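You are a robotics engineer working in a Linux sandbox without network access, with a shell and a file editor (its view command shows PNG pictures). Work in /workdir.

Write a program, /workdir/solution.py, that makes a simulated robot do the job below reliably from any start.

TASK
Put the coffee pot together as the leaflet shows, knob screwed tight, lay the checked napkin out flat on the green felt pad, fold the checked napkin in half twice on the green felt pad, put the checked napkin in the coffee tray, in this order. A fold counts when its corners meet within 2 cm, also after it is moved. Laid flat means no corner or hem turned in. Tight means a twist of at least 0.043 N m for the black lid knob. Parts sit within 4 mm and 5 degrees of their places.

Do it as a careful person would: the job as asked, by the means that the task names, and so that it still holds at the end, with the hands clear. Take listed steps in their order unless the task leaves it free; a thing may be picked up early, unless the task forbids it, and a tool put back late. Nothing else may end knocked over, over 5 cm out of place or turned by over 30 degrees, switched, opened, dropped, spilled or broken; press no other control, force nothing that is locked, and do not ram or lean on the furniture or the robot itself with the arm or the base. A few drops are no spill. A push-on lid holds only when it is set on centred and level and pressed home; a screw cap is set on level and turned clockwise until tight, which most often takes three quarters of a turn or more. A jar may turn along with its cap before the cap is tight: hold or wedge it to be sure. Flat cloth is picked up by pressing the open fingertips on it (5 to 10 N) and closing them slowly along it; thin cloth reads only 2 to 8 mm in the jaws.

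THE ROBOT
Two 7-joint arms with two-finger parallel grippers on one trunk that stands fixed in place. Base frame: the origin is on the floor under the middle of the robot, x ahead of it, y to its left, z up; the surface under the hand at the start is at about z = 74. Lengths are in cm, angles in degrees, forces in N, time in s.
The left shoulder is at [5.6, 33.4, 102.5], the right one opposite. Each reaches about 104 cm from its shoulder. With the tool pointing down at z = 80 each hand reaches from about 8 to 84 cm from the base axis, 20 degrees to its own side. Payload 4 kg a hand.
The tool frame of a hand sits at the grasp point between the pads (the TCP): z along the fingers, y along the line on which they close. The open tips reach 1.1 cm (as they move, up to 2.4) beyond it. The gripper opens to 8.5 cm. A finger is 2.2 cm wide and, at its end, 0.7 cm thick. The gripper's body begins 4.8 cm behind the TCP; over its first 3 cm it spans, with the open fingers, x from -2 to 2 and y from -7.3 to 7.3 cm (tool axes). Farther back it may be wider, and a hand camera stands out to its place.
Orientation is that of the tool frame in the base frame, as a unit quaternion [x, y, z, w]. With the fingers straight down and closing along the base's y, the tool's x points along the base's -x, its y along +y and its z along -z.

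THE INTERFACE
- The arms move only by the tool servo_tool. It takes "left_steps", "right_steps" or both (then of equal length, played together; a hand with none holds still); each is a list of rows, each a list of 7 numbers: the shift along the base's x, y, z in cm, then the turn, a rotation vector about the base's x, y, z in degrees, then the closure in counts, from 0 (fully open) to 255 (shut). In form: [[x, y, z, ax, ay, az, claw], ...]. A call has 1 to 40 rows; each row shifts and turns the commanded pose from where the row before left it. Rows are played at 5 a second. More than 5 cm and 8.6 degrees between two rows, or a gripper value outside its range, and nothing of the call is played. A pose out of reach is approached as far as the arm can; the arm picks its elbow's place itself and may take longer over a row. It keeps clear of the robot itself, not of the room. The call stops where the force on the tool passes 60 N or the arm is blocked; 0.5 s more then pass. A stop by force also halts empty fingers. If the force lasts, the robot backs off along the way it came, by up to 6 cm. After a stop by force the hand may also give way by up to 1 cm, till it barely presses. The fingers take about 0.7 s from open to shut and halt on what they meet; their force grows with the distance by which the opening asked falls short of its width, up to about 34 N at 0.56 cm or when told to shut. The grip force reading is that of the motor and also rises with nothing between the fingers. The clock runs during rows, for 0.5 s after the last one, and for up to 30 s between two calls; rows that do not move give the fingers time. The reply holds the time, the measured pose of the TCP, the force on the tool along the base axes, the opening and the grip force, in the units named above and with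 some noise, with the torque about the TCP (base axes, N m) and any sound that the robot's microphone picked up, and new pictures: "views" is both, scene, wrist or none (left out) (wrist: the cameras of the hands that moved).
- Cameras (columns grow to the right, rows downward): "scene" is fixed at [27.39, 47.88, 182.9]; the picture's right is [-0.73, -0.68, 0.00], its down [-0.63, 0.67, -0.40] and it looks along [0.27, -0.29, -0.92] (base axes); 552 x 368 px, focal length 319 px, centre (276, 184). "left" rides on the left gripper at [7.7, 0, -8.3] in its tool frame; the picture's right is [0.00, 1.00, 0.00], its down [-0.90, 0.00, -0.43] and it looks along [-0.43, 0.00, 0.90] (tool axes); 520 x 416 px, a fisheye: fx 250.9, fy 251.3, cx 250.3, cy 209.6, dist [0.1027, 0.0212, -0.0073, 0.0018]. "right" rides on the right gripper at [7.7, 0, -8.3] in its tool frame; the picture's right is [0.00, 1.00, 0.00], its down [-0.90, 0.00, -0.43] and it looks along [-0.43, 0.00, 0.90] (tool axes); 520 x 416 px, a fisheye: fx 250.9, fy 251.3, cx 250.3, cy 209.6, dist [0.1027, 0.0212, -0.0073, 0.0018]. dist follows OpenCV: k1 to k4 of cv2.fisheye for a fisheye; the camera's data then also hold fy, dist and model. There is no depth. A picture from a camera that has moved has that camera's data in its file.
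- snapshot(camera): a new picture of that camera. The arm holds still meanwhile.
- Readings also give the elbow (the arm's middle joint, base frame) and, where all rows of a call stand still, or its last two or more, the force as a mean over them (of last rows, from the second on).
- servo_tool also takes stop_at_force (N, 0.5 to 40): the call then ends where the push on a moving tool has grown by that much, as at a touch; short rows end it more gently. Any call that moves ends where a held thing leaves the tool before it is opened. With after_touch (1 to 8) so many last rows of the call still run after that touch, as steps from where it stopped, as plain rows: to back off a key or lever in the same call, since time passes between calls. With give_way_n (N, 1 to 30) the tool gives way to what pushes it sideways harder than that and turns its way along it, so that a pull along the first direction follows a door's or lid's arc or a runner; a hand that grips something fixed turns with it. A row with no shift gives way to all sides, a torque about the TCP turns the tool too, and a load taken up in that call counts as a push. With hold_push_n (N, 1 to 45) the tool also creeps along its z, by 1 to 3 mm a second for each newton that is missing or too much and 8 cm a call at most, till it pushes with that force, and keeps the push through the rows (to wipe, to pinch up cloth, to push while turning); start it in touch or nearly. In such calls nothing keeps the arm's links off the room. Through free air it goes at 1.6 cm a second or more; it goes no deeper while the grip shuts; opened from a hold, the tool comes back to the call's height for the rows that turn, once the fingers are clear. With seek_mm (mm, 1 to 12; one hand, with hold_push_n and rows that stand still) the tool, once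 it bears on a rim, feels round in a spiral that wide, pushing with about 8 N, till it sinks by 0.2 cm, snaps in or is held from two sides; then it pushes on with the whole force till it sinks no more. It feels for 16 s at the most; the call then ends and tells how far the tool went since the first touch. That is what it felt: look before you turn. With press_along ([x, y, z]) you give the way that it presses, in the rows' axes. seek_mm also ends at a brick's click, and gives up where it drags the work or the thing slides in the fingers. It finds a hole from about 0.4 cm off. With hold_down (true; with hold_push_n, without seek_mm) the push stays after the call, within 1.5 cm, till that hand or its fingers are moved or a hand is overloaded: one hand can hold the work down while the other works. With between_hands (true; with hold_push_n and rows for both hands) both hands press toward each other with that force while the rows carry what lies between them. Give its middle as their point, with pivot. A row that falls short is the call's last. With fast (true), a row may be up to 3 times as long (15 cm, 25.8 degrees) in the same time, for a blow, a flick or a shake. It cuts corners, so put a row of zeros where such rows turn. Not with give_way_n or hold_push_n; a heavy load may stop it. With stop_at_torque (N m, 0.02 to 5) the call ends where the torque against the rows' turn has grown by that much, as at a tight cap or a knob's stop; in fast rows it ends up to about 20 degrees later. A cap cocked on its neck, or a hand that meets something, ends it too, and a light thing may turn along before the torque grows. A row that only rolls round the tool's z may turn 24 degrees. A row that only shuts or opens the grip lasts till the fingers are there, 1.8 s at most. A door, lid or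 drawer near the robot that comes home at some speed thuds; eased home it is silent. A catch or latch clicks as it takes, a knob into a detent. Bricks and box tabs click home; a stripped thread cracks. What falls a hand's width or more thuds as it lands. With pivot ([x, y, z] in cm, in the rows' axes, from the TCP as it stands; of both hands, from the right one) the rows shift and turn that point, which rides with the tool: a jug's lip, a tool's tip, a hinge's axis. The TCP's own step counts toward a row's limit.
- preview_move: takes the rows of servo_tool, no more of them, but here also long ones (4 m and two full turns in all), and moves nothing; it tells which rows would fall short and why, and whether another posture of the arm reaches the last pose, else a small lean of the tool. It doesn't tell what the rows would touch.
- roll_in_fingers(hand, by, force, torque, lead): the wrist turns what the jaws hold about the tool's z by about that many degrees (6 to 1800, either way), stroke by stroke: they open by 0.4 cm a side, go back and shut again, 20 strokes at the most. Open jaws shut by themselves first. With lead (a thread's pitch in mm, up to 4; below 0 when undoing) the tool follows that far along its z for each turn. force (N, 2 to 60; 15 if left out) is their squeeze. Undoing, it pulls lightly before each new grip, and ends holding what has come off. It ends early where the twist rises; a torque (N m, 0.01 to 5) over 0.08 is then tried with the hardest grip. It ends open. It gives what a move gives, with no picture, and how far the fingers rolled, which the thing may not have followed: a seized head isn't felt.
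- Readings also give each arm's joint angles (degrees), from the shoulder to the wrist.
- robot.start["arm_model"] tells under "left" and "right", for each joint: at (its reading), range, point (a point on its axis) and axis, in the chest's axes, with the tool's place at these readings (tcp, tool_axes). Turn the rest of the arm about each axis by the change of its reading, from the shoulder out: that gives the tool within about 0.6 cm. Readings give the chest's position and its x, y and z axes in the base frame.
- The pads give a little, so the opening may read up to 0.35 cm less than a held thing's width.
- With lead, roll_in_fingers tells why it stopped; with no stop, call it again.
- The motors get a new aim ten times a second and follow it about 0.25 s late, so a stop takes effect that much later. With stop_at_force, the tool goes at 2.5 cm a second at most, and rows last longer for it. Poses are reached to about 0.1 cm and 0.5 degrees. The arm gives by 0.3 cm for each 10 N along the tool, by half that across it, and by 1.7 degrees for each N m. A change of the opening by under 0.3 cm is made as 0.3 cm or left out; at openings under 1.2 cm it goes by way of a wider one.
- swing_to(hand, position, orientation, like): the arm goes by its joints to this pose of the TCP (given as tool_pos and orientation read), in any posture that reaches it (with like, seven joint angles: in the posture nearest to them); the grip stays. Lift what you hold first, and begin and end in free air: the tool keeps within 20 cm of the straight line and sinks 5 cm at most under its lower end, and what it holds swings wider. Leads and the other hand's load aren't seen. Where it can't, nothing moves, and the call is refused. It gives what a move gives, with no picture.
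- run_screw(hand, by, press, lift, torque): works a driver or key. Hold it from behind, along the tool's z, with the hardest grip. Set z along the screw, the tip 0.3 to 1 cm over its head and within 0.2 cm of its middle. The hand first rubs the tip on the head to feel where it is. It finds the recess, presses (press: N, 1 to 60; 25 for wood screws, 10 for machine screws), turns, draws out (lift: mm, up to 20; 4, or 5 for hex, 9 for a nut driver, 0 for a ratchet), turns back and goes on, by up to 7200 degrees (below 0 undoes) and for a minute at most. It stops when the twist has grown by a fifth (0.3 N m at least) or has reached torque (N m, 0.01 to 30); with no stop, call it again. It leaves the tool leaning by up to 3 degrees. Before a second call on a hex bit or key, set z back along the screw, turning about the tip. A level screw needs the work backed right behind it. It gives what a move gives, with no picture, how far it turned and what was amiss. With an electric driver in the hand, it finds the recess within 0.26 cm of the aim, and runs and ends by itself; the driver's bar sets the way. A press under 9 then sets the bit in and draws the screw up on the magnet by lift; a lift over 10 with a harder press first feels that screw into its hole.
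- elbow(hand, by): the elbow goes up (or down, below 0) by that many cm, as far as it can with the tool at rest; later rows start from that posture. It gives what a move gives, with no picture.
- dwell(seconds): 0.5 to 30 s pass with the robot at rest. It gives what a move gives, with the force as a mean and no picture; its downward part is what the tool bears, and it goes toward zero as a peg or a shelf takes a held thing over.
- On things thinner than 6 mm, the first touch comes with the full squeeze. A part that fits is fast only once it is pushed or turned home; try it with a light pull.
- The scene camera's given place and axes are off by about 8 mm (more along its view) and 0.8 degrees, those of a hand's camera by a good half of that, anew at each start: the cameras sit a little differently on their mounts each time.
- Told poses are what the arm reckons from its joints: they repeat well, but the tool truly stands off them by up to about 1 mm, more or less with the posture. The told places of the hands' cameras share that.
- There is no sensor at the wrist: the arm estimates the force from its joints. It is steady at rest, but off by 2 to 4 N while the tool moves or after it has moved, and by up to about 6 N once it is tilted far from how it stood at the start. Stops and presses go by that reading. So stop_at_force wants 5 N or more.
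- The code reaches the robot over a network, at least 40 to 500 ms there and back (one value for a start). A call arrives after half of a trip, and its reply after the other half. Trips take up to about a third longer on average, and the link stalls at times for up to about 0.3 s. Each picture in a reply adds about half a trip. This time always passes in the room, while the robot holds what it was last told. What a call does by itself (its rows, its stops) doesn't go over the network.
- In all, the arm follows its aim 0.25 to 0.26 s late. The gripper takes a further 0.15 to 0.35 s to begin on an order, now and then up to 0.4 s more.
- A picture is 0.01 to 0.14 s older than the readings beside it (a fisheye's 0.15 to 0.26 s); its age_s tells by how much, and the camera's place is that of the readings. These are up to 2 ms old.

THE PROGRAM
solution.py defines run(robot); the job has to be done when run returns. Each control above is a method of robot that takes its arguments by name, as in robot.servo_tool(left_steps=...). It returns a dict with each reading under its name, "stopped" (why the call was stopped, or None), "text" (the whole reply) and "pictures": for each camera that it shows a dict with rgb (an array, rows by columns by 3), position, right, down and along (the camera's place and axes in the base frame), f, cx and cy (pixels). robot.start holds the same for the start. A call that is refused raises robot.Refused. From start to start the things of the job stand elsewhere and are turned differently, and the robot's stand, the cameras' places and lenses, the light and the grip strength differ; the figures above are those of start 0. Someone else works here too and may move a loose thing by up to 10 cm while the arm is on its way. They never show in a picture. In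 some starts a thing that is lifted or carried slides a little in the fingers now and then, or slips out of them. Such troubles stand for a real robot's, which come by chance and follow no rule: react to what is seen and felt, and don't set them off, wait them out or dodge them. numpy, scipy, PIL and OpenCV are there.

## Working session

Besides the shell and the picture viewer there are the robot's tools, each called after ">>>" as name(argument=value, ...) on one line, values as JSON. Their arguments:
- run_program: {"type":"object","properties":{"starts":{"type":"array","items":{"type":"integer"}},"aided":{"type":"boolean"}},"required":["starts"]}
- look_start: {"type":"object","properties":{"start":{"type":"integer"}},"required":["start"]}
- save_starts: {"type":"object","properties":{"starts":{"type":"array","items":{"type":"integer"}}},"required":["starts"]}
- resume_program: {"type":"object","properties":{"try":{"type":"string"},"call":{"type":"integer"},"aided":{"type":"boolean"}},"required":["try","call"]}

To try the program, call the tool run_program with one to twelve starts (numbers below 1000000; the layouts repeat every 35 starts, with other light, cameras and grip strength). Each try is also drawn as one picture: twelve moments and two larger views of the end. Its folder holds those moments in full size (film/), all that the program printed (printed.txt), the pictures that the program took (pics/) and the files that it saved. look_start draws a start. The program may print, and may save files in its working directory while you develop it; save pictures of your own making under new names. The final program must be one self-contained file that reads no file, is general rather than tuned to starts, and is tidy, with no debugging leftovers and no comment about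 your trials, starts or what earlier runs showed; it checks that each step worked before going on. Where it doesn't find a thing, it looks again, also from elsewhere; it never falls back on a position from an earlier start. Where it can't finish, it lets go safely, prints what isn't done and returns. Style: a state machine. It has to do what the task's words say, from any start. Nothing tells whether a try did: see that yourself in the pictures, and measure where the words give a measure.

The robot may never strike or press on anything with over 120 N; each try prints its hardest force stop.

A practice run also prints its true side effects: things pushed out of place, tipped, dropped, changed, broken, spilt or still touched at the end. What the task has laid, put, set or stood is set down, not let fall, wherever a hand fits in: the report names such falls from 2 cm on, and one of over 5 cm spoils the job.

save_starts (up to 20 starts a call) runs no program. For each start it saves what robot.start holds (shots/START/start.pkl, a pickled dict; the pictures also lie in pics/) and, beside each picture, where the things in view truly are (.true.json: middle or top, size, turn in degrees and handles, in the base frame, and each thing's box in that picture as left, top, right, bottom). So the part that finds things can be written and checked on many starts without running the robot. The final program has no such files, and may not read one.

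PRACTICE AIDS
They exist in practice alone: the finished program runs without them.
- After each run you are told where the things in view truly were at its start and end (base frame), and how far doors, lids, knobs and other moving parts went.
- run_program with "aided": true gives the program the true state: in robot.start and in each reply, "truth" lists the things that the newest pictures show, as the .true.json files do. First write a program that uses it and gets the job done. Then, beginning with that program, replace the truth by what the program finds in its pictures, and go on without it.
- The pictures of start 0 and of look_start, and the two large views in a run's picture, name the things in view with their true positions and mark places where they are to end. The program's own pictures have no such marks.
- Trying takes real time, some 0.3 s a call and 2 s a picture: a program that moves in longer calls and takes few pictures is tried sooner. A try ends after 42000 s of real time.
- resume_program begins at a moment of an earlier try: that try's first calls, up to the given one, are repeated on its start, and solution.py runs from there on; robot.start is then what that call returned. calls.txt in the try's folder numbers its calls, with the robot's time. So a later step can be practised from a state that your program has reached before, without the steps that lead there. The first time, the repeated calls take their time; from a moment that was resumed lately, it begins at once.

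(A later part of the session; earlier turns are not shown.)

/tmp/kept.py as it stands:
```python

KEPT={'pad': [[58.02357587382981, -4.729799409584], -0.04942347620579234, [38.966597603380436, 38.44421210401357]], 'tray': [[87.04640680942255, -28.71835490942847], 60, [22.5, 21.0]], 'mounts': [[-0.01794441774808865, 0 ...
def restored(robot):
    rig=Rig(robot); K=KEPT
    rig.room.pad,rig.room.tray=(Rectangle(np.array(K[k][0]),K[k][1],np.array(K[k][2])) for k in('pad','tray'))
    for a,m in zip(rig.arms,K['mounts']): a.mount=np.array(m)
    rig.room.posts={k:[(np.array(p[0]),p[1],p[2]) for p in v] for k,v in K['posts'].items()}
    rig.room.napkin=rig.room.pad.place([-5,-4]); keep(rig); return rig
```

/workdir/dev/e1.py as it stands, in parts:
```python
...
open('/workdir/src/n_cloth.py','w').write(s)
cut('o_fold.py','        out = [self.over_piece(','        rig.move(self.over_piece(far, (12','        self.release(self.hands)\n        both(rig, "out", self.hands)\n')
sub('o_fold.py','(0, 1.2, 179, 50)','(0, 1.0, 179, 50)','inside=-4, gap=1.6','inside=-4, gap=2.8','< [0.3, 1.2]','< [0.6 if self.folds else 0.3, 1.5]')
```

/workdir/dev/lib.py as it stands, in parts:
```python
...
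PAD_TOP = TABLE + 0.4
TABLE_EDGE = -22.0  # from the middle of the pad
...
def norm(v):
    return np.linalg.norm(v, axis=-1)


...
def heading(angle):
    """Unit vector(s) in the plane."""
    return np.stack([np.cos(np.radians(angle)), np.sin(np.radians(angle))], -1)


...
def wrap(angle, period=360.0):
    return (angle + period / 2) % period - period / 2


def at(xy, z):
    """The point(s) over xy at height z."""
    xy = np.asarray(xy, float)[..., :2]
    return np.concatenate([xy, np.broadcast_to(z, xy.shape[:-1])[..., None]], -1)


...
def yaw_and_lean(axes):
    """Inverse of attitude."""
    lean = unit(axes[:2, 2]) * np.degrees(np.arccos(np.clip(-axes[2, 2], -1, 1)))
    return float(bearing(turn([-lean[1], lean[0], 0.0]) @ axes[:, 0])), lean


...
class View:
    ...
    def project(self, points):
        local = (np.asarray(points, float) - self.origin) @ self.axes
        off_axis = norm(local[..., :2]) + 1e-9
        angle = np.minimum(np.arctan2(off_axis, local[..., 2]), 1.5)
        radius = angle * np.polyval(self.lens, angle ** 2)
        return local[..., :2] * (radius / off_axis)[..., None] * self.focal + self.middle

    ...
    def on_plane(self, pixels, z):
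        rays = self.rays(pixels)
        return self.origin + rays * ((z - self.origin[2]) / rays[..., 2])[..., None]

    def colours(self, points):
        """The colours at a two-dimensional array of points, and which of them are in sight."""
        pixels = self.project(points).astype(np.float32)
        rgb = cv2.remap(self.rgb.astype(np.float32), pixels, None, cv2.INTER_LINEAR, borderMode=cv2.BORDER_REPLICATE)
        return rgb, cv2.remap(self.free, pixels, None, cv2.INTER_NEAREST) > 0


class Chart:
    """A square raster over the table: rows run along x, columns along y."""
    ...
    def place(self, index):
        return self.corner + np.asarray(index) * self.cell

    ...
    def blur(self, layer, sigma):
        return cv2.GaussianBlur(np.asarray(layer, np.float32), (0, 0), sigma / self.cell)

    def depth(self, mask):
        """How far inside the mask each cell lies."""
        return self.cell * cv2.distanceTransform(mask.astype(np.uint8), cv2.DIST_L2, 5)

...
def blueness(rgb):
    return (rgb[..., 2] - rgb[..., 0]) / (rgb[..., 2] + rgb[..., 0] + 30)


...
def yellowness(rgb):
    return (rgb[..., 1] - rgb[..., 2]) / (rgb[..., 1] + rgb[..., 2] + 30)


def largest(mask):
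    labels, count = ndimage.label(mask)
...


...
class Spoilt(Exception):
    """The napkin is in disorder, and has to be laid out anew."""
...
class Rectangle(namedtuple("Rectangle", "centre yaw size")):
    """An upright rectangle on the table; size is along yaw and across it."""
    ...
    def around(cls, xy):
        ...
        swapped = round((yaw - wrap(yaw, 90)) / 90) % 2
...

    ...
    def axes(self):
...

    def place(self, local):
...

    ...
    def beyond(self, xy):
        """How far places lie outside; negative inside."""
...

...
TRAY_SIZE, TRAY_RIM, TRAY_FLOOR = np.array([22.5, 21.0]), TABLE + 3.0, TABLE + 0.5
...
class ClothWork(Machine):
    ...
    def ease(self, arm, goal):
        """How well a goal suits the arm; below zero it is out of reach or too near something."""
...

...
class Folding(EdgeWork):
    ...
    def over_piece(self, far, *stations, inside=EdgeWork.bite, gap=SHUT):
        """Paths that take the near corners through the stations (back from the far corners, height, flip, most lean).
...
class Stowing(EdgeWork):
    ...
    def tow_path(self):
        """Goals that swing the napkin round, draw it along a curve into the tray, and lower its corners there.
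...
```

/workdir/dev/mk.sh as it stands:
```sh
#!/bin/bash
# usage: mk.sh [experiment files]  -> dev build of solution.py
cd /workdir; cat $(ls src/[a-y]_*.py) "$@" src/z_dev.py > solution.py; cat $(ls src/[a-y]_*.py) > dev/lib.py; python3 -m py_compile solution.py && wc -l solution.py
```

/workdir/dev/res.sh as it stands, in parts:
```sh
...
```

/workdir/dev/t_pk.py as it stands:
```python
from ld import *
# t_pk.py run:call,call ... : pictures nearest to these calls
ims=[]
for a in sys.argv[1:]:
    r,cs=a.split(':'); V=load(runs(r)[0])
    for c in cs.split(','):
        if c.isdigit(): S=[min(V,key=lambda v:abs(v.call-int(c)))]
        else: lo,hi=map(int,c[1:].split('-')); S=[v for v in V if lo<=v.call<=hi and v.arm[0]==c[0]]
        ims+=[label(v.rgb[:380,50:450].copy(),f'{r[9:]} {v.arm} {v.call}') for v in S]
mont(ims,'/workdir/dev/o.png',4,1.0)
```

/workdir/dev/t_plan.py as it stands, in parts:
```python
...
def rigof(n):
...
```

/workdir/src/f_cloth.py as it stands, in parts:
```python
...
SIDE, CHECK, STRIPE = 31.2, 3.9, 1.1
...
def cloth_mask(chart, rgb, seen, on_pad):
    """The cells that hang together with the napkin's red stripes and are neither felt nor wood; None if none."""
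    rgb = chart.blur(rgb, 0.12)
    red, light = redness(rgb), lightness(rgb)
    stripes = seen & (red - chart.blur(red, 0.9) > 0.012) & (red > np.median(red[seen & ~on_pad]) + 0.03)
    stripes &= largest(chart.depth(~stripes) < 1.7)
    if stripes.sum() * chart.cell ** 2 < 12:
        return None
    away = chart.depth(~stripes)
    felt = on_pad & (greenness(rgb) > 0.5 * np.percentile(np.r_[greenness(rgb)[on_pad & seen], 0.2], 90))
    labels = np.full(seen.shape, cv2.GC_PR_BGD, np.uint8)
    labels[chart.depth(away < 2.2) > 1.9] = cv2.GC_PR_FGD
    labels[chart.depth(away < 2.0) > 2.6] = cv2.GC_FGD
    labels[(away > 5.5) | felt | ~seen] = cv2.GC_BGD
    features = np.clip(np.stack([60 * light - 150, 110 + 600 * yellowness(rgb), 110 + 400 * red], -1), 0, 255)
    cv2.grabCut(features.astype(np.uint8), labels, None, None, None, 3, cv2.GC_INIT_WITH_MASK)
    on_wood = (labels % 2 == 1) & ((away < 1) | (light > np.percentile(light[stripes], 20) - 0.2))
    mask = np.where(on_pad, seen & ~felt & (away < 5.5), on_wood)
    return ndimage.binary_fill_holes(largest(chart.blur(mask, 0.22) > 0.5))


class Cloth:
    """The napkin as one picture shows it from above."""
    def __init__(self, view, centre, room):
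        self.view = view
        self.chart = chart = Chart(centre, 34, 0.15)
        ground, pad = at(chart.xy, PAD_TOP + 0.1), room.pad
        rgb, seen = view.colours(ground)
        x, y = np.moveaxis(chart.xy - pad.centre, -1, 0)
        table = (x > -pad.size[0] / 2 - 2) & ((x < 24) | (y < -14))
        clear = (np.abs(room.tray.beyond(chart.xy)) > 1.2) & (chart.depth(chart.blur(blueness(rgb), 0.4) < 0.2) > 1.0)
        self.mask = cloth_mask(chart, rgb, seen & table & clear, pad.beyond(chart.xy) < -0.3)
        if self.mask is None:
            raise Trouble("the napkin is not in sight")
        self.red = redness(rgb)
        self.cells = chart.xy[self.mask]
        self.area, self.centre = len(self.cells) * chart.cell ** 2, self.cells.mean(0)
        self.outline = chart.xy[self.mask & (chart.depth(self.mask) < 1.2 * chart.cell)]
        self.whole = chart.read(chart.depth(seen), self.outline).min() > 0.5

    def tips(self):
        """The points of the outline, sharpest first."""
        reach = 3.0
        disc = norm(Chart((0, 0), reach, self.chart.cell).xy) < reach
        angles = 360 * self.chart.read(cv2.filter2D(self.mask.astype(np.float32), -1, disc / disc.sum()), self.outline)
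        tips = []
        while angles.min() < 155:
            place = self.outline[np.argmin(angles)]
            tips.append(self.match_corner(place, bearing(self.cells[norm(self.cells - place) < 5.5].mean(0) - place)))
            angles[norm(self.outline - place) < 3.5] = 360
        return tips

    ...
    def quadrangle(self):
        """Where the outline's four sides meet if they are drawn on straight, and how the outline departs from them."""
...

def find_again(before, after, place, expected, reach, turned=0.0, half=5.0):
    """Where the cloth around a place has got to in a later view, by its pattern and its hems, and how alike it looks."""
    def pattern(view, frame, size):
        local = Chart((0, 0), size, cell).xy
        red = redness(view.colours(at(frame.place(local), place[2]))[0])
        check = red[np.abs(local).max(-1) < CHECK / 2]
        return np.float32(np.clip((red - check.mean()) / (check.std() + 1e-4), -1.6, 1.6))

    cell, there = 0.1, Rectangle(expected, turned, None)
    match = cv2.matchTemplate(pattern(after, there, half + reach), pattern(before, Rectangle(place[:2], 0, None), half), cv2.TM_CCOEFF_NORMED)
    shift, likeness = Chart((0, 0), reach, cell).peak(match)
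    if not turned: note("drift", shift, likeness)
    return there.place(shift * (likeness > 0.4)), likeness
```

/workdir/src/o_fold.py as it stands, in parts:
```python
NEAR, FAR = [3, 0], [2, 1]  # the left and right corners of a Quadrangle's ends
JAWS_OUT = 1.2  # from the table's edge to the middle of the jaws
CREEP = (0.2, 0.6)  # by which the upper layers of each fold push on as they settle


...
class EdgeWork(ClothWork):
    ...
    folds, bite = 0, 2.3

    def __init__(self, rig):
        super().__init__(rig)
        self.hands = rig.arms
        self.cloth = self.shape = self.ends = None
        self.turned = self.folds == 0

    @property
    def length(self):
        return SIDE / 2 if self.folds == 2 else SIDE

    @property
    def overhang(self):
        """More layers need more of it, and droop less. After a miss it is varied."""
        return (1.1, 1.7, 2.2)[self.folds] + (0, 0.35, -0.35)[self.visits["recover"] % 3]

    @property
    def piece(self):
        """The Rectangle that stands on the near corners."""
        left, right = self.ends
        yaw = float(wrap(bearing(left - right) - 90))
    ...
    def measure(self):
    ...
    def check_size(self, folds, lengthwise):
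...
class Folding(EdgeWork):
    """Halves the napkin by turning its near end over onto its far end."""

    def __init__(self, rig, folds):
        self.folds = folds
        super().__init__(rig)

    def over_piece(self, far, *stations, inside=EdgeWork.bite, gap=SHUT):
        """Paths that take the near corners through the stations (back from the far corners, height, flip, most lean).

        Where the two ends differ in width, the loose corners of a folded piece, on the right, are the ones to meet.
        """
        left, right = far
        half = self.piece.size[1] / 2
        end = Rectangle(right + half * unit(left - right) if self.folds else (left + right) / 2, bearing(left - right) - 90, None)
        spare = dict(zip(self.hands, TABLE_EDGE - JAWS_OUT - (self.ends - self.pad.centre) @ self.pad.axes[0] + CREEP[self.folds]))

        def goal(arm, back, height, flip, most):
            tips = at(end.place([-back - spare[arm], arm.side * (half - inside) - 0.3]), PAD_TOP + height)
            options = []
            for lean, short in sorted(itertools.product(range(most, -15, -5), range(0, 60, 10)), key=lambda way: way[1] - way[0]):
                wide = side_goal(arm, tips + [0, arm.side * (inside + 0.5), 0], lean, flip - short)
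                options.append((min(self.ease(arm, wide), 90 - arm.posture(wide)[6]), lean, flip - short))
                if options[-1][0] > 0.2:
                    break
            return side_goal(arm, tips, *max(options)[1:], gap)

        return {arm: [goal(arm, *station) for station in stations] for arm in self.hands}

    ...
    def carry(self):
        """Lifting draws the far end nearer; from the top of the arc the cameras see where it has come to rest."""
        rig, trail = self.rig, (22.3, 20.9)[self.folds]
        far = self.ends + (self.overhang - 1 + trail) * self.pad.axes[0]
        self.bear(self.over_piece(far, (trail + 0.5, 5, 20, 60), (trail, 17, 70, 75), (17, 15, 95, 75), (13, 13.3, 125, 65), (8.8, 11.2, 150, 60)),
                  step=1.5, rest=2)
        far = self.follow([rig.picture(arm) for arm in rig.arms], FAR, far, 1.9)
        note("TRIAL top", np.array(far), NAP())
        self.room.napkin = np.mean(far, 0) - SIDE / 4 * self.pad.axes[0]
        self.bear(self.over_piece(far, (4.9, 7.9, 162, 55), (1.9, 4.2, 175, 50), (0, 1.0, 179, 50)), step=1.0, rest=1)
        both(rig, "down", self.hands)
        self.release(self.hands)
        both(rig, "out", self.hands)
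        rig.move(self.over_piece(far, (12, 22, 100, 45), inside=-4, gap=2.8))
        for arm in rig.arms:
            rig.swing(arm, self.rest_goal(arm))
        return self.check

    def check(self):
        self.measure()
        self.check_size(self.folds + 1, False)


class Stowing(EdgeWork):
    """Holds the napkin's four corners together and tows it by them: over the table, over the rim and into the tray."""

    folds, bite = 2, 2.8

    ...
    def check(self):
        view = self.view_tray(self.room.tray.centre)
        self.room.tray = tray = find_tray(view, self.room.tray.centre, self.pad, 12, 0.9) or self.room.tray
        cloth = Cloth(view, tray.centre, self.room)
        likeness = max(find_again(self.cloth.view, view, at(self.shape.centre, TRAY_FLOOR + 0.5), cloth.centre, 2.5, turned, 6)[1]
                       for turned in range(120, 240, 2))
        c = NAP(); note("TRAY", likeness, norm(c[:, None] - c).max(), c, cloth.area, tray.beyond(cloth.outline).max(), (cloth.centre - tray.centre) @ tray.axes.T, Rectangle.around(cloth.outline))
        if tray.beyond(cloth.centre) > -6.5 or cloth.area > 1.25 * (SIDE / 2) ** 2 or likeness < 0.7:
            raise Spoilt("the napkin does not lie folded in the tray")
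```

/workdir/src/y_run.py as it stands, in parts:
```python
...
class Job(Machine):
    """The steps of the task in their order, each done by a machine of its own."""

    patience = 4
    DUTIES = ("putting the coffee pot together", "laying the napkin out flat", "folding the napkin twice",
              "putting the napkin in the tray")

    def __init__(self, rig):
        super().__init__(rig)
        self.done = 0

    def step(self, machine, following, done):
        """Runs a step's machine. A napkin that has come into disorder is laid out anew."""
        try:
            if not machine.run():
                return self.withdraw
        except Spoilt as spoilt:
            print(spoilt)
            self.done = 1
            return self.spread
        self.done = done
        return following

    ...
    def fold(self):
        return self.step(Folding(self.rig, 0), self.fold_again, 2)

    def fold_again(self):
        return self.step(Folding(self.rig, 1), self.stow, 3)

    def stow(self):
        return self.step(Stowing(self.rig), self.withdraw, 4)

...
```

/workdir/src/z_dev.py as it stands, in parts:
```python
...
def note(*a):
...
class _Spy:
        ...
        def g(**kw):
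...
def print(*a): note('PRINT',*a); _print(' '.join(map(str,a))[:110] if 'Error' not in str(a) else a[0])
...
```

View /workdir/dev/o.png

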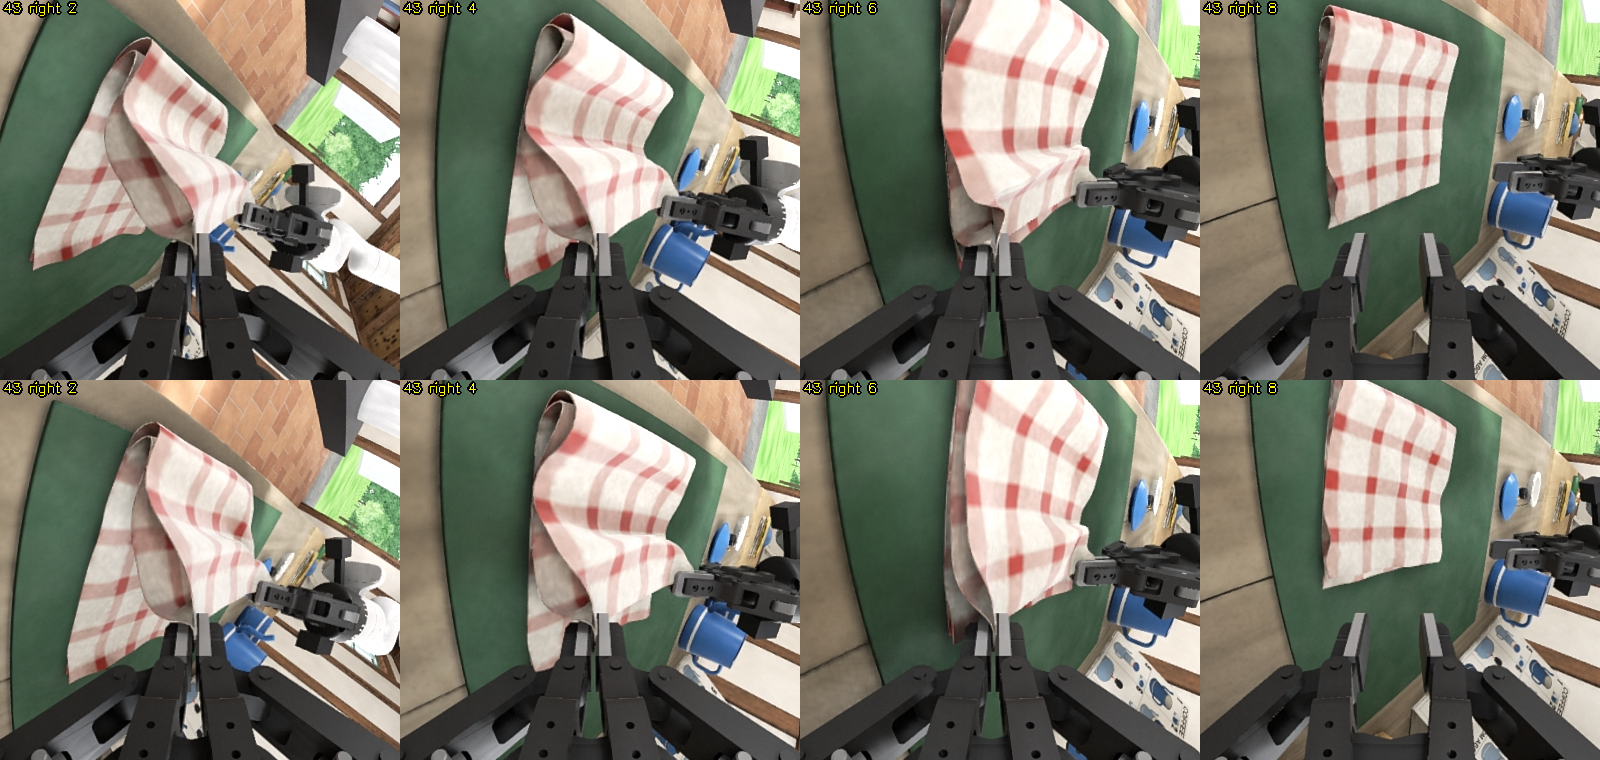

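```bash
cd /workdir/dev; sed -i '/^ARC=/d' x2.py; cat >> x2.py <<'E'
ARC=[([(21.4, 5, 20, 60), (20.9, 17, 70, 75), (17, 15, 90, 75), (13, 13.3, 102, 75),(8.8,11.2,116,75),(6.2,9.1,127,75)],1.5),([(3.6, 6.3, 138, 72)],1),([(1.9, 4.2, 148, 68),(0, 1.2, 172, 56)],1)]
E
./res.sh 079_start43 dev/x2.py
```

```text
2009 solution.py
```

>>> resume_program(try="079_start43", call=220, aided=true)

```text
start 43: the program ran to its end; ended at 576 s after 8 calls; force stops 0; side effects: none; picture: runs/093_start43/film.png
truly, at the start (base frame, cm): blue enamel pot middle [70.8, 23.2, 80.0], turned 0.0 degrees; filter chamber middle [67.5, 35.0, 78.0], turned -90.0 degrees; coffee tamper middle [74.7, 47.2, 76.7], turned 142.0 degrees; water sieve middle [50.7, 42.6, 74.9], turned 95.0 degrees; enamel lid middle [52.0, 21.6, 75.5], turned -84.0 degrees; black lid knob middle [51.5, 30.7, 75.1], turned 150.0 degrees; checked napkin middle [51.8, -40.8, 75.6], its own corners [[45.0, -32.5, 74.1], [41.5, -40.5, 75.0], [62.3, -44.3, 74.2], [52.2, -35.5, 74.8]], 23% lying open; green felt pad top [58.0, -4.7, 74.4], turned -90.0 degrees; coffee tray top [87.5, -28.6, 74.5], turned -118.0 degrees
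truly, at the end (base frame, cm): blue enamel pot middle [70.8, 23.2, 80.0], turned 0.0 degrees; filter chamber middle [67.5, 35.0, 78.0], turned -90.0 degrees; coffee tamper middle [74.7, 47.2, 76.7], turned 142.0 degrees; water sieve middle [50.7, 42.6, 74.9], turned 95.0 degrees; enamel lid middle [52.0, 21.6, 75.5], turned -84.0 degrees; black lid knob middle [51.5, 30.7, 75.1], turned 150.0 degrees; checked napkin middle [49.0, -12.5, 74.7], its own corners [[56.4, -19.5, 74.5], [56.4, -19.9, 74.6], [56.3, -20.3, 74.5], [55.7, -20.2, 75.3]], 25% lying open; green felt pad top [58.0, -4.7, 74.4], turned -90.0 degrees; coffee tray top [87.5, -28.6, 74.5], turned -118.0 degrees; coffee tray middle [87.5, -28.6, 75.5], turned -118.0 degrees; leaflet middle [95.0, 14.0, 87.3], turned -91.0 degrees
```

```bash
cd /workdir/dev; sed -i '/^ARC=/d' x2.py; cat >> x2.py <<'E'
ARC=[([(21.4, 5, 20, 60), (20.9, 17, 70, 75), (17, 15.3, 90, 75), (13, 14, 102, 75),(8.8,12.3,116,75),(6,10.2,127,75)],1.5),([(3, 6.9, 142, 72)],1),([(1.3, 4.2, 155, 65),(0, 1.2, 172, 56)],1)]
E
./res.sh 079_start43 dev/x2.py
```

```text
2009 solution.py
```

>>> resume_program(try="079_start43", call=220, aided=true)

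```text
start 43: the program ran to its end; ended at 576 s after 8 calls; force stops 0; side effects: none; picture: runs/094_start43/film.png
truly, at the start (base frame, cm): blue enamel pot middle [70.8, 23.2, 80.0], turned 0.0 degrees; filter chamber middle [67.5, 35.0, 78.0], turned -90.0 degrees; coffee tamper middle [74.7, 47.2, 76.7], turned 142.0 degrees; water sieve middle [50.7, 42.6, 74.9], turned 95.0 degrees; enamel lid middle [52.0, 21.6, 75.5], turned -84.0 degrees; black lid knob middle [51.5, 30.7, 75.1], turned 150.0 degrees; checked napkin middle [51.8, -40.8, 75.6], its own corners [[45.0, -32.5, 74.1], [41.5, -40.5, 75.0], [62.3, -44.3, 74.2], [52.2, -35.5, 74.8]], 23% lying open; green felt pad top [58.0, -4.7, 74.4], turned -90.0 degrees; coffee tray top [87.5, -28.6, 74.5], turned -118.0 degrees
truly, at the end (base frame, cm): blue enamel pot middle [70.8, 23.2, 80.0], turned 0.0 degrees; filter chamber middle [67.5, 35.0, 78.0], turned -90.0 degrees; coffee tamper middle [74.7, 47.2, 76.7], turned 142.0 degrees; water sieve middle [50.7, 42.6, 74.9], turned 95.0 degrees; enamel lid middle [52.0, 21.6, 75.5], turned -84.0 degrees; black lid knob middle [51.5, 30.7, 75.1], turned 150.0 degrees; checked napkin middle [49.0, -12.5, 74.7], its own corners [[56.4, -19.5, 74.5], [56.4, -19.9, 74.6], [56.4, -20.2, 74.6], [55.7, -20.1, 75.3]], 25% lying open; green felt pad top [58.0, -4.7, 74.4], turned -90.0 degrees; coffee tray top [87.5, -28.6, 74.5], turned -118.0 degrees; coffee tray middle [87.5, -28.6, 75.5], turned -118.0 degrees; leaflet middle [95.0, 14.0, 87.3], turned -91.0 degrees
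```

```bash
cd /workdir/dev; grep TRIAL ../runs/09[34]_start43/log.txt | cut -c28-260;  python3 t_pk.py 093_start43:r0-30 094_start43:r0-30
```

```text
:[566|38] TRIAL (6.2, 9.1, 127, 75) [[ 56.4 -19.5  74.5] [ 56.3 -19.8  75.4] [ 49.6 -19.9  83.7] [ 49.4 -19.7  83.5]] [[56.5, -4.4, 75.1], [40.7, -4.1, 74.4], [41.2, -19.9, 75.0], [56.3, -19.8, 75.4]]
:[568|46] TRIAL (3.6, 6.3, 138, 72) [[ 56.4 -19.5  74.5] [ 56.3 -19.8  75.4] [ 52.4 -20.1  81.7] [ 52.3 -19.9  81.5]] [[56.5, -4.4, 75.1], [40.7, -4.1, 74.4], [41.1, -20.0, 74.9], [56.3, -19.8, 75.4]]
:[572|64] TRIAL (0, 1.2, 172, 56) [[ 56.4 -19.5  74.5] [ 56.4 -19.8  75.1] [ 55.8 -20.   77.1] [ 55.8 -19.7  76.9]] [[56.6, -4.3, 74.5], [41.0, -4.2, 75.2], [41.1, -19.8, 74.5], [56.4, -19.8, 75.1]]
:[576|74] TRIAL out [2.79, 2.79] [[ 56.4 -19.5  74.5] [ 56.4 -19.9  74.6] [ 56.3 -20.3  74.5] [ 55.7 -20.2  75.3]]
:[576|74] TRIAL [[56.5, -4.2, 74.6], [40.9, -4.2, 75.1], [41.1, -19.8, 74.5], [56.3, -20.3, 74.5]]
:[566|35] TRIAL (6, 10.2, 127, 75) [[ 56.4 -19.5  74.5] [ 56.3 -19.8  75.4] [ 49.7 -19.9  84.8] [ 49.6 -19.6  84.7]] [[56.5, -4.4, 75.1], [40.7, -4.2, 74.4], [41.1, -19.8, 74.6], [56.3, -19.8, 75.4]]
:[569|46] TRIAL (3, 6.9, 142, 72) [[ 56.4 -19.5  74.5] [ 56.3 -19.8  75.4] [ 53.1 -20.3  82. ] [ 53.  -20.   81.9]] [[56.5, -4.4, 75.1], [40.9, -4.2, 75.0], [41.3, -20.0, 75.0], [56.3, -19.8, 75.4]]
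:[572|65] TRIAL (0, 1.2, 172, 56) [[ 56.4 -19.5  74.5] [ 56.4 -19.8  75.1] [ 55.9 -20.   77.1] [ 55.9 -19.7  76.9]] [[56.6, -4.3, 74.7], [41.0, -4.2, 75.2], [41.3, -20.0, 74.7], [56.4, -19.8, 75.1]]
:[576|76] TRIAL out [2.79, 2.79] [[ 56.4 -19.5  74.5] [ 56.4 -19.9  74.6] [ 56.4 -20.2  74.6] [ 55.7 -20.1  75.3]]
:[576|76] TRIAL [[56.5, -4.2, 74.7], [41.0, -4.1, 75.1], [41.3, -20.0, 74.8], [56.4, -20.2, 74.6]]
```

View /workdir/dev/o.png

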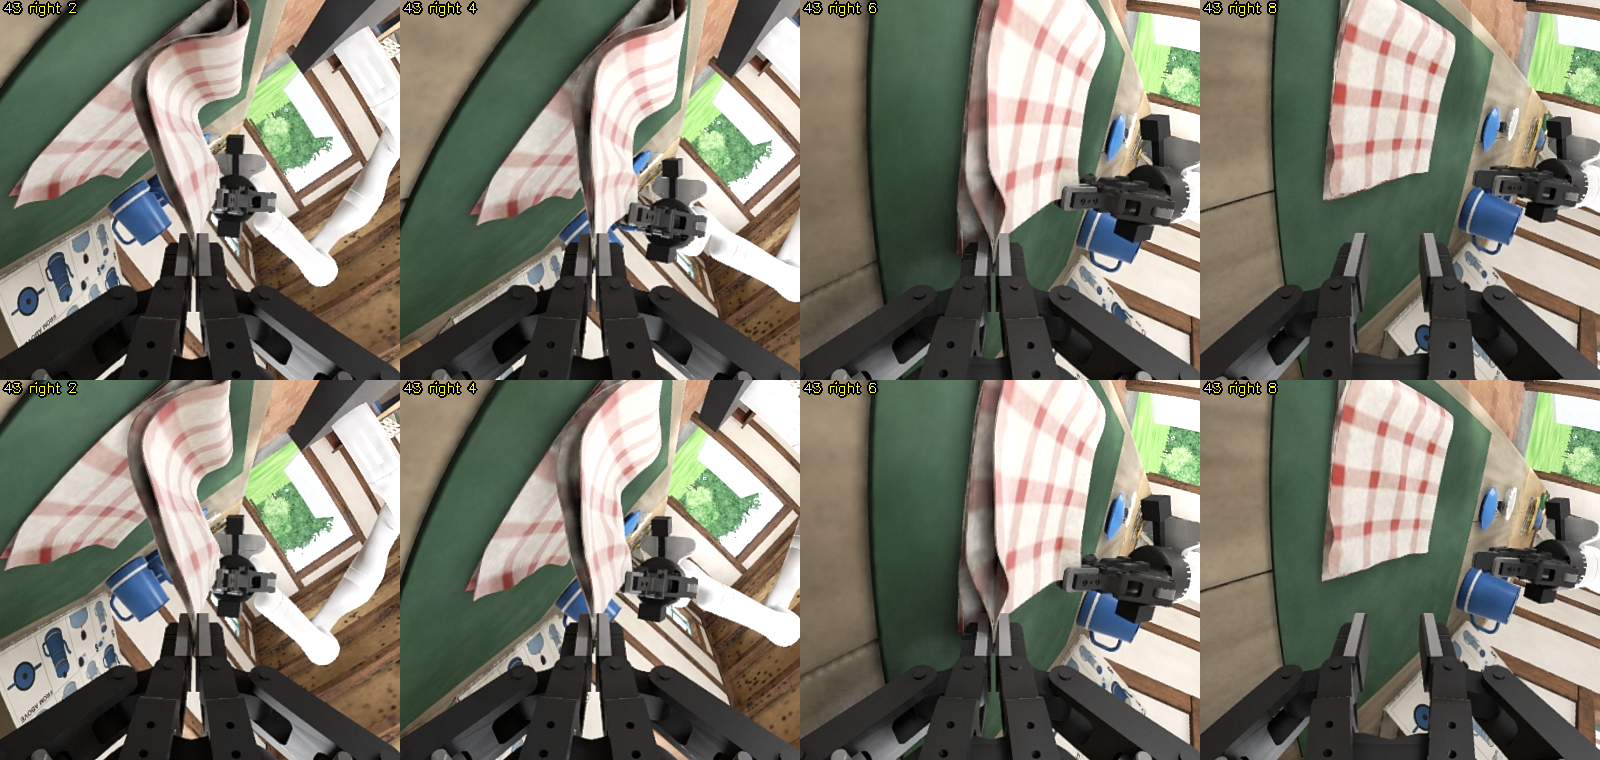

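```bash
cd /workdir/dev; sed -i '/^ARC=/d' x2.py; cat >> x2.py <<'E'
ARC=[([(21.4, 5, 20, 60), (20.9, 17, 70, 75), (17, 15.2, 90, 75), (13, 13.8, 102, 75),(9.5,12.3,114,75),(8,11.4,140,60)],1.5),([(6,9.7,127,75)],1),([(3.3, 6.6, 140, 72),(1.6, 4.2, 152, 66),(0, 1.2, 172, 56)],1)]
E
./res.sh 079_start43 dev/x2.py
```

```text
2009 solution.py
```

>>> resume_program(try="079_start43", call=220, aided=true)

```text
start 43: the program ran to its end; ended at 578 s after 8 calls; force stops 0; side effects: none; picture: runs/095_start43/film.png
truly, at the start (base frame, cm): blue enamel pot middle [70.8, 23.2, 80.0], turned 0.0 degrees; filter chamber middle [67.5, 35.0, 78.0], turned -90.0 degrees; coffee tamper middle [74.7, 47.2, 76.7], turned 142.0 degrees; water sieve middle [50.7, 42.6, 74.9], turned 95.0 degrees; enamel lid middle [52.0, 21.6, 75.5], turned -84.0 degrees; black lid knob middle [51.5, 30.7, 75.1], turned 150.0 degrees; checked napkin middle [51.8, -40.8, 75.6], its own corners [[45.0, -32.5, 74.1], [41.5, -40.5, 75.0], [62.3, -44.3, 74.2], [52.2, -35.5, 74.8]], 23% lying open; green felt pad top [58.0, -4.7, 74.4], turned -90.0 degrees; coffee tray top [87.5, -28.6, 74.5], turned -118.0 degrees
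truly, at the end (base frame, cm): blue enamel pot middle [70.8, 23.2, 80.0], turned 0.0 degrees; filter chamber middle [67.5, 35.0, 78.0], turned -90.0 degrees; coffee tamper middle [74.7, 47.2, 76.7], turned 142.0 degrees; water sieve middle [50.7, 42.6, 74.9], turned 95.0 degrees; enamel lid middle [52.0, 21.6, 75.5], turned -84.0 degrees; black lid knob middle [51.5, 30.7, 75.1], turned 150.0 degrees; checked napkin middle [49.0, -12.5, 74.7], its own corners [[56.4, -19.5, 74.5], [56.4, -19.9, 74.6], [56.4, -20.3, 74.6], [55.7, -20.2, 75.5]], 25% lying open; green felt pad top [58.0, -4.7, 74.4], turned -90.0 degrees; coffee tray top [87.5, -28.6, 74.5], turned -118.0 degrees; coffee tray middle [87.5, -28.6, 75.5], turned -118.0 degrees; leaflet middle [95.0, 14.0, 87.3], turned -91.0 degrees
```

```bash
cd /workdir/dev; grep TRIAL ../runs/095_start43/log.txt | cut -c1-260;  python3 t_pk.py 095_start43:r0-30
```

```text
[567|36] TRIAL (8, 11.4, 140, 60) [[ 56.4 -19.5  74.5] [ 56.2 -19.8  75.4] [ 47.6 -19.6  86.6] [ 47.5 -19.3  86.4]] [[56.5, -4.4, 75.1], [39.4, -4.1, 75.2], [39.8, -19.8, 75.1], [56.2, -19.8, 75.4]]
[570|48] TRIAL (6, 9.7, 127, 75) [[ 56.4 -19.5  74.5] [ 56.3 -19.8  75.4] [ 50.  -20.3  84.6] [ 49.9 -20.   84.5]] [[56.5, -4.4, 75.1], [40.8, -4.2, 74.4], [41.2, -19.9, 75.3], [56.3, -19.8, 75.4]]
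[574|72] TRIAL (0, 1.2, 172, 56) [[ 56.4 -19.5  74.5] [ 56.4 -19.9  75. ] [ 56.  -20.   77.1] [ 56.  -19.7  77. ]] [[56.6, -4.3, 74.6], [41.1, -4.2, 75.3], [41.2, -19.8, 74.8], [56.4, -19.9, 75.0]]
[578|83] TRIAL out [2.79, 2.79] [[ 56.4 -19.5  74.5] [ 56.4 -19.9  74.6] [ 56.4 -20.3  74.6] [ 55.7 -20.2  75.5]]
[578|83] TRIAL [[56.5, -4.2, 74.6], [41.0, -4.2, 75.2], [41.1, -19.8, 74.6], [56.4, -20.3, 74.6]]
```

View /workdir/dev/o.png

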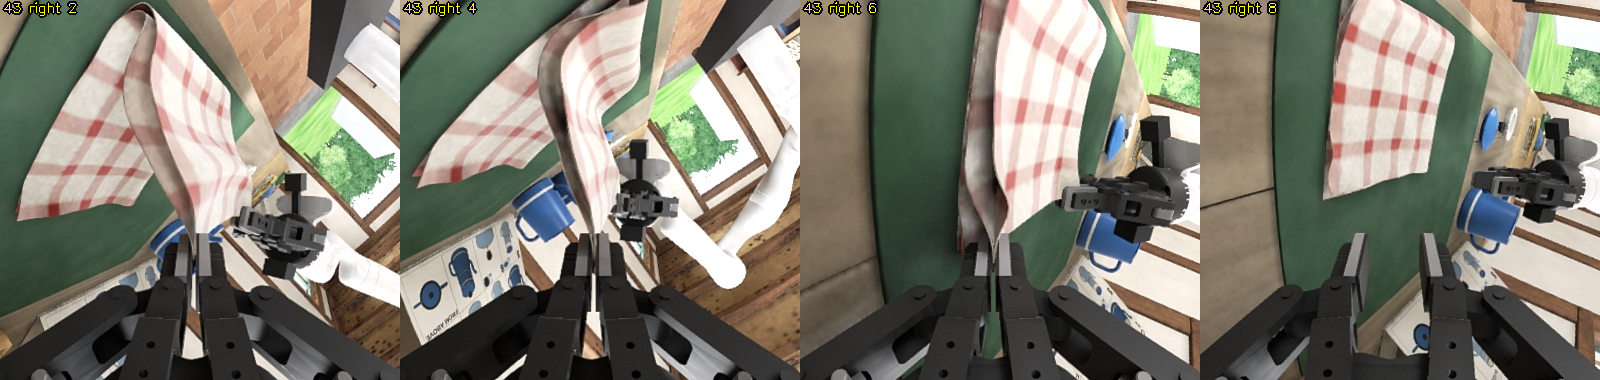

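```bash
cd /workdir; cp -r src dev/src_bak6; cat > /tmp/e.py <<'E'
import sys; sys.path.insert(0,'/workdir/dev'); from ed import *
sub('o_fold.py',
'''CREEP = (0.2, 0.6)  # by which the upper layers of each fold push on as they settle
''','''CREEP = ((0.1, 0.3), (0.35, 0.0))  # by which the upper layers of each fold go on, ahead and to the left, as they settle
''',
'''self.pad.axes[0] + CREEP[self.folds]))
''','''self.pad.axes[0]))
''',
'''end.place([-back - spare[arm], arm.side * (half - inside) - 0.3])''','''end.place([-back - spare[arm], arm.side * (half - inside)]) - CREEP[self.folds]''',
'''        """Lifting draws the far end nearer; from the top of the arc the cameras see where it has come to rest."""
''','''        """The jaws roll with the slope of the cloth, lest it pleat behind them.

        Lifting draws the far end nearer, so on the way down the cameras look where that has come to rest.
        """
''',
'''(17, 15, 95, 75), (13, 13.3, 125, 65), (8.8, 11.2, 150, 60)),
                  step=1.5, rest=2)''','''(17, 15.2, 90, 75), (13, 13.8, 102, 75),
                                  (9.5, 12.3, 114, 75), (8, 11.4, 140, 60)), step=1.5, rest=2)''',
'''(4.9, 7.9, 162, 55), (1.9, 4.2, 175, 50), (0, 1.0, 179, 50)), step=1.0, rest=1)''',
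'''(6, 9.7, 127, 75), (3.3, 6.6, 140, 72), (1.6, 4.2, 152, 66), (0, 1.2, 172, 56)), step=1.0, rest=1)''',
'''    def __init__(self, rig):
        super().__init__(rig)
        self.hands = rig.arms
''','''    def __init__(self, rig, leeway):
        super().__init__(rig)
        self.hands, self.leeway = rig.arms, leeway
''',
'''    def __init__(self, rig, folds):
        self.folds = folds
        super().__init__(rig)
''','''    def __init__(self, rig, leeway, folds):
        self.folds = folds
        super().__init__(rig, leeway)
''',
'''    def __init__(self, rig):
        super().__init__(rig)
        self.arm = rig.right
''','''    def __init__(self, rig, leeway):
        super().__init__(rig, leeway)
        self.arm = rig.right
''',
'''    def check(self):
        self.measure()
        self.check_size(self.folds + 1, False)
''','''    def check(self):
        """Layers that miss each other make the piece too long, or leave a step in its corner."""
        self.measure()
        self.check_size(self.folds + 1, False)
        excess = self.shape.hems[::2 - self.folds].max() - SIDE / 2 - (0.85, 1.25)[self.folds]
        step = self.shape.missing[FAR[self.folds:]].max() - (1.3, 0.68)[self.folds]
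        if max(excess, step) > self.leeway:
            raise Spoilt("the corners of the fold do not meet")
''',
'''self.pad, 12, 0.9) or self.room.tray
        cloth = Cloth(view, tray.centre, self.room)
''','''self.pad, 12, 0.6) or self.room.tray
        cloth = StowedCloth(view, tray.centre, self.room)
        shape = cloth.quadrangle()
        step = shape.missing[np.argmax(shape.corners @ heading(self.onward))]
''',
'''note("TRAY", likeness, norm(c[:, None] - c).max(), c, cloth.area, tray.beyond(cloth.outline).max(), (cloth.centre - tray.centre) @ tray.axes.T, Rectangle.around(cloth.outline))
        if tray.beyond(cloth.centre) > -6.5 or cloth.area > 1.25 * (SIDE / 2) ** 2 or likeness < 0.7:''',
'''note("TRAY", likeness, norm(c[:, None] - c).max(), c, cloth.area, step, (cloth.centre - tray.centre) @ tray.axes.T, Rectangle.around(cloth.outline))
        if not 0.86 < cloth.area / (SIDE / 2) ** 2 < 1.2 or likeness < 0.75 or step > 1.1 + self.leeway:''')
sub('f_cloth.py',
'''        self.chart = chart = Chart(centre, 34, 0.15)
        ground, pad = at(chart.xy, PAD_TOP + 0.1), room.pad
        rgb, seen = view.colours(ground)
        x, y = np.moveaxis(chart.xy - pad.centre, -1, 0)
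        table = (x > -pad.size[0] / 2 - 2) & ((x < 24) | (y < -14))
        clear = (np.abs(room.tray.beyond(chart.xy)) > 1.2) & (chart.depth(chart.blur(blueness(rgb), 0.4) < 0.2) > 1.0)
        self.mask = cloth_mask(chart, rgb, seen & table & clear, pad.beyond(chart.xy) < -0.3)
        if self.mask is None:
''','''        self.chart = chart = Chart(centre, 34, 0.15)
        rgb, seen = view.colours(at(chart.xy, PAD_TOP + 0.1))
        self.mask = self.pick_out(rgb, seen, room)
        if not self.mask.any():
''',
'''    def tips(self):
''','''    def pick_out(self, rgb, seen, room):
        chart, pad = self.chart, room.pad
        x, y = np.moveaxis(chart.xy - pad.centre, -1, 0)
        table = (x > -pad.size[0] / 2 - 2) & ((x < 24) | (y < -14))
        clear = (np.abs(room.tray.beyond(chart.xy)) > 1.2) & (chart.depth(chart.blur(blueness(rgb), 0.4) < 0.2) > 1.0)
        return cloth_mask(chart, rgb, seen & table & clear, pad.beyond(chart.xy) < -0.3)

    def tips(self):
''',
'''neither felt nor wood; None if none."""''','''neither felt nor wood."""''',
'''< 12:
        return None
''','''< 12:
        return np.zeros_like(seen)
''',
'''def find_again(''','''class StowedCloth(Cloth):
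    """So much of the napkin as lies within the tray, where all else is yellow wood."""

    def pick_out(self, rgb, seen, room):
        through_rim = self.view.on_plane(self.view.project(at(self.chart.xy, TRAY_FLOOR)), TRAY_RIM)
        inside = room.tray.beyond(through_rim) < -0.1
        yellow = self.chart.blur(yellowness(rgb), 0.12)
        pale = seen & inside & (yellow < np.percentile(yellow[inside], [25, 75]).mean())
        return ndimage.binary_fill_holes(largest(self.chart.blur(pale, 0.15) > 0.5))


def find_again(''')
sub('y_run.py','patience = 4','patience = 5',
'''    def step(self, machine''','''    @property
    def leeway(self):
        """The folds are judged strictly at first, and a little less so with each new attempt."""
        return 0.1 * (self.visits["spread"] - 1)

    def step(self, machine''',
'Folding(self.rig, 0)','Folding(self.rig, self.leeway, 0)','Folding(self.rig, 1)','Folding(self.rig, self.leeway, 1)','Stowing(self.rig)','Stowing(self.rig, self.leeway)')
E
python3 /tmp/e.py; cat dev/t_plan.py | head -30; cat dev/t_tw2.py; ls dev/*.py | tr '\n' ' '
```

```text
from ld import *
import pickle,json
class FR:
    def __init__(s,n): s.start=pickle.load(open(f'/workdir/shots/{n}/start.pkl','rb'))
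def rigof(n):
    rig=Rig(FR(n)); T={}
    for f in glob.glob(f'/workdir/shots/{n}/pics/*.true.json'):
        j=json.load(open(f)); j=j['things'] if isinstance(j,dict) else j
        for a in j: T[a['name']]=a
    r=rig.room; r.pad=Rectangle(np.array(T['green felt pad']['top'][:2]),0,np.array([39,38.5])); t=T['coffee tray']; r.tray=Rectangle(np.array(t.get('top',t.get('centre'))[:2]),t['yaw'],TRAY_SIZE)
    t=T.get('blue enamel pot') or dict(centre=r.pad.centre+[7,25],yaw=0); c=np.array(t['centre'][:2])
    r.posts['pot']=[(c,5.5,86.),(c,4.6,94),(c,1.5,97)]+[(c+o*heading(t['yaw']),1.5,86.) for o in(-8.7,-6.5,6.5,8.7)]
    return rig
if __name__=='__main__':
  for n in range(0,20,2):
    rig=rigof(n); M=ClothWork(rig); L,R=rig.arms; p=rig.room.pad.centre
    near,far=p+[-14,-16.6],p+[1.6,-16.6]
    W=Nip(far+1.5*heading(135),225,6.2,0,(-2,)); out=[]
    for nip in (Nip(near+2*heading(45),135,6),Nip(near+[1.5,2.5],90,3.5),Nip(near+[1,1.6],0,4)):
        g=M.pinch_goals({L:nip,R:W}); out.append(g and ([np.round(np.r_[yaw_and_lean(x.axes)]).astype(int).tolist() for x in g.values()],round(float(M.apart(g)),1)))
    print(n,p,out)
from t_plan import *
for n in range(20):
    rig=rigof(n); S=Stowing(rig); p=rig.room.pad; arm=rig.right; t=rig.room.tray
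    S.ends=p.place([[-24.2,2.8],[-24.2,-12.8]]); on=wrap(t.yaw,90)+40
    path=S.tow_path(on)
    D=[g for a,b in itertools.pairwise(path) for g in goals_between(arm,a,b,6)]
    cl=[rig.room.clearance(arm.outline(g)) for g in D]
    cam=[(g.pos+WRIST_AND_CAMERA@g.axes.T)[:,2].min() for g in path]
    print(n,t.centre,round(wrap(t.yaw,90)),'%.1f'%min(cl),np.argmin(cl)//7,np.round(cam[6:],1),np.round([norm(yaw_and_lean(g.axes)[1]) for g in path[-3:]]))
dev/base0.py dev/cam0.py dev/e1.py dev/e10.py dev/e11.py dev/e12.py dev/e13.py dev/e2.py dev/e3.py dev/e4.py dev/e5.py dev/e6.py dev/e7.py dev/e8.py dev/e9.py dev/ed.py dev/kin.py dev/ld.py dev/lib.py dev/mont.py dev/o_fold_hang.py dev/orth.py dev/t_all.py dev/t_b.py dev/t_c.py dev/t_cal.py dev/t_close.py dev/t_corner.py dev/t_curl.py dev/t_edge.py dev/t_f.py dev/t_fl.py dev/t_fo.py dev/t_ft.py dev/t_ft2.py dev/t_heap.py dev/t_held.py dev/t_hm.py dev/t_ir.py dev/t_lat.py dev/t_lat2.py dev/t_lat3.py dev/t_leaf.py dev/t_lo.py dev/t_ly.py dev/t_m.py dev/t_mv.py dev/t_one.py dev/t_p2.py dev/t_p3.py dev/t_p4.py dev/t_p5.py dev/t_p6.py dev/t_p7.py dev/t_parts.py dev/t_pat.py dev/t_pf.py dev/t_pinch.py dev/t_pk.py dev/t_plan.py dev/t_ps.py dev/t_quad.py dev/t_rp.py dev/t_sag.py dev/t_seq.py dev/t_sh.py dev/t_side.py dev/t_sm.py dev/t_sp.py dev/t_sq.py dev/t_st.py dev/t_tc.py dev/t_tip.py dev/t_tm.py dev/t_tmp.py dev/t_tow.py dev/t_tq.py dev/t_tr.py dev/t_tray.py dev/t_tw2.py dev/t_tz.py dev/t_wall.py dev/x1.py dev/x2.py dev/x3.py dev/x4.py dev/x5.py dev/x6.py dev/x7.py dev/x8.py dev/x9.py dev/x_cloth.py dev/xb.py dev/xc.py dev/xf.py dev/xr.py 
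```

```bash
cd /workdir; dev/mk.sh; cd dev; cat > t_ar.py <<'E'
from t_plan import *
np.set_printoptions(precision=1,linewidth=250)
for n in range(20):
    rig=rigof(n); p=rig.room.pad; out=f'{n:2d} {p.centre} pot{rig.room.posts["pot"][0][0]-p.centre}'
    for f in (0,1):
        F=Folding(rig,0,f); mid=(-2.6,-7)[f]; h=SIDE/2/(1+f); F.ends=p.place([[TABLE_EDGE-F.overhang,mid+h],[TABLE_EDGE-F.overhang,mid-h]])
        trail=(22.3,20.9)[f]; far=F.ends+(F.overhang-1+trail)*p.axes[0]
        ST=[(trail + 0.5, 5, 20, 60), (trail, 17, 70, 75), (17, 15.2, 90, 75), (13, 13.8, 102, 75),(9.5, 12.3, 114, 75), (8, 11.4, 140, 60),(6, 9.7, 127, 75), (3.3, 6.6, 140, 72), (1.6, 4.2, 152, 66), (0, 1.2, 172, 56)]
        for a,path in F.over_piece(far,*ST).items():
            d=[(round(norm(yaw_and_lean(g.axes)[1]))-s[3],round(abs(yaw_and_lean(g.axes)[0]))-s[2]) for g,s in zip(path,ST)]
            out+=f' {a.name[0]}{f}:'+','.join(f'{k}:{x}'+(f'/{y}' if y else '') for k,(x,y) in enumerate(d) if x or y)
    S=Stowing(rig,0); arm=rig.right; S.ends=p.place([[-24.2,2.8],[-24.2,-12.8]]); S.onward=wrap(rig.room.tray.yaw,90)+40; path=S.tow_path()
    out+=' tow %.1f'%min(S.ease(arm,g) for g in path)
    print(out)
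E
python3 t_ar.py
```

```text
2020 solution.py
 0 [58.  15.3] pot[10.5 25.7] l0:6:-20,7:-45,8:-50,9:-45 r0: l1: r1: tow 0.4
 1 [58.  15.3] pot[ 7.6 26.6] l0:6:-30,7:-45,8:-45,9:-45 r0: l1:7:-5,8:-5,9:-5 r1: tow 0.3
 2 [63.  10.3] pot[10.8 25.7] l0:6:-15,7:-45,8:-50,9:-45/-10 r0: l1: r1: tow 0.5
 3 [58.   0.3] pot[ 7.5 25.3] l0:6:-30,7:-45,8:-55,9:-50/-30 r0: l1:8:-5,9:-5 r1: tow 0.3
 4 [58.   0.3] pot[ 4.9 25.4] l0:4:-15,5:-10,6:-40,7:-55,8:-60/-10,9:-52/-40 r0: l1:7:-10,8:-15,9:-15 r1: tow 0.3
 5 [63.   5.3] pot[ 4.5 24.5] l0:6:-50,7:-65,8:-65/-10,9:-42/-50 r0: l1:6:-5,7:-15,8:-20,9:-15 r1: tow 0.3
 6 [58.   5.3] pot[ 7.7 25.6] l0:7:-40,8:-50,9:-50/-20 r0: l1:8:-5 r1: tow 0.3
 7 [58.  15.3] pot[10.4 24.7] l0:6:-20,7:-45,8:-50,9:-45 r0: l1: r1: tow 0.4
 8 [58.  -4.7] pot[12.8 27.9] l0:8:-15,9:-20 r0: l1: r1: tow 0.4
 9 [58.   5.3] pot[ 7.2 24.5] l0:6:-25,7:-50,8:-55,9:-55/-30 r0: l1:7:-10,8:-15,9:-15 r1: tow 0.5
10 [63.  10.3] pot[ 6.4 28.6] l0:6:-5,7:-35,8:-40,9:-40 r0: l1:7:-5,8:-5,9:-10 r1: tow 0.4
11 [58.  -4.7] pot[13.1 26.3] l0:7:-20,8:-35,9:-30 r0: l1: r1: tow 0.5
12 [58.   5.3] pot[ 9.4 24.9] l0:6:-20,7:-45,8:-55,9:-52/-30 r0: l1:8:-5,9:-5 r1: tow 0.4
13 [58.  15.3] pot[ 5.7 29.1] l0:6:-5,7:-35,8:-40,9:-40 r0: l1:7:-5,8:-5,9:-10 r1: tow 0.4
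14 [58.  -4.7] pot[ 7.1 25.1] l0:4:-5,6:-30,7:-45,8:-55,9:-55/-40 r0: l1:7:-10,8:-10,9:-10 r1: tow 0.4
15 [58.   5.3] pot[ 8.5 26.7] l0:6:-20,7:-40,8:-40,9:-35 r0: l1:8:-5 r1: tow 0.4
16 [58.   5.3] pot[ 2.8 27.2] l0:6:-45,7:-55,8:-55,9:-42/-50 r0: l1:7:-15,8:-20,9:-15 r1: tow 0.3
17 [58.   5.3] pot[ 7.5 24.6] l0:6:-30,7:-45,8:-55,9:-55/-30 r0: l1:7:-5,8:-10,9:-5 r1: tow 0.5
18 [58.  15.3] pot[13.5 25.4] l0:9:-35 r0: l1: r1: tow 0.4
19 [58.  10.3] pot[13.3 26.8] l0:8:-35,9:-30 r0: l1: r1: tow 0.3
```

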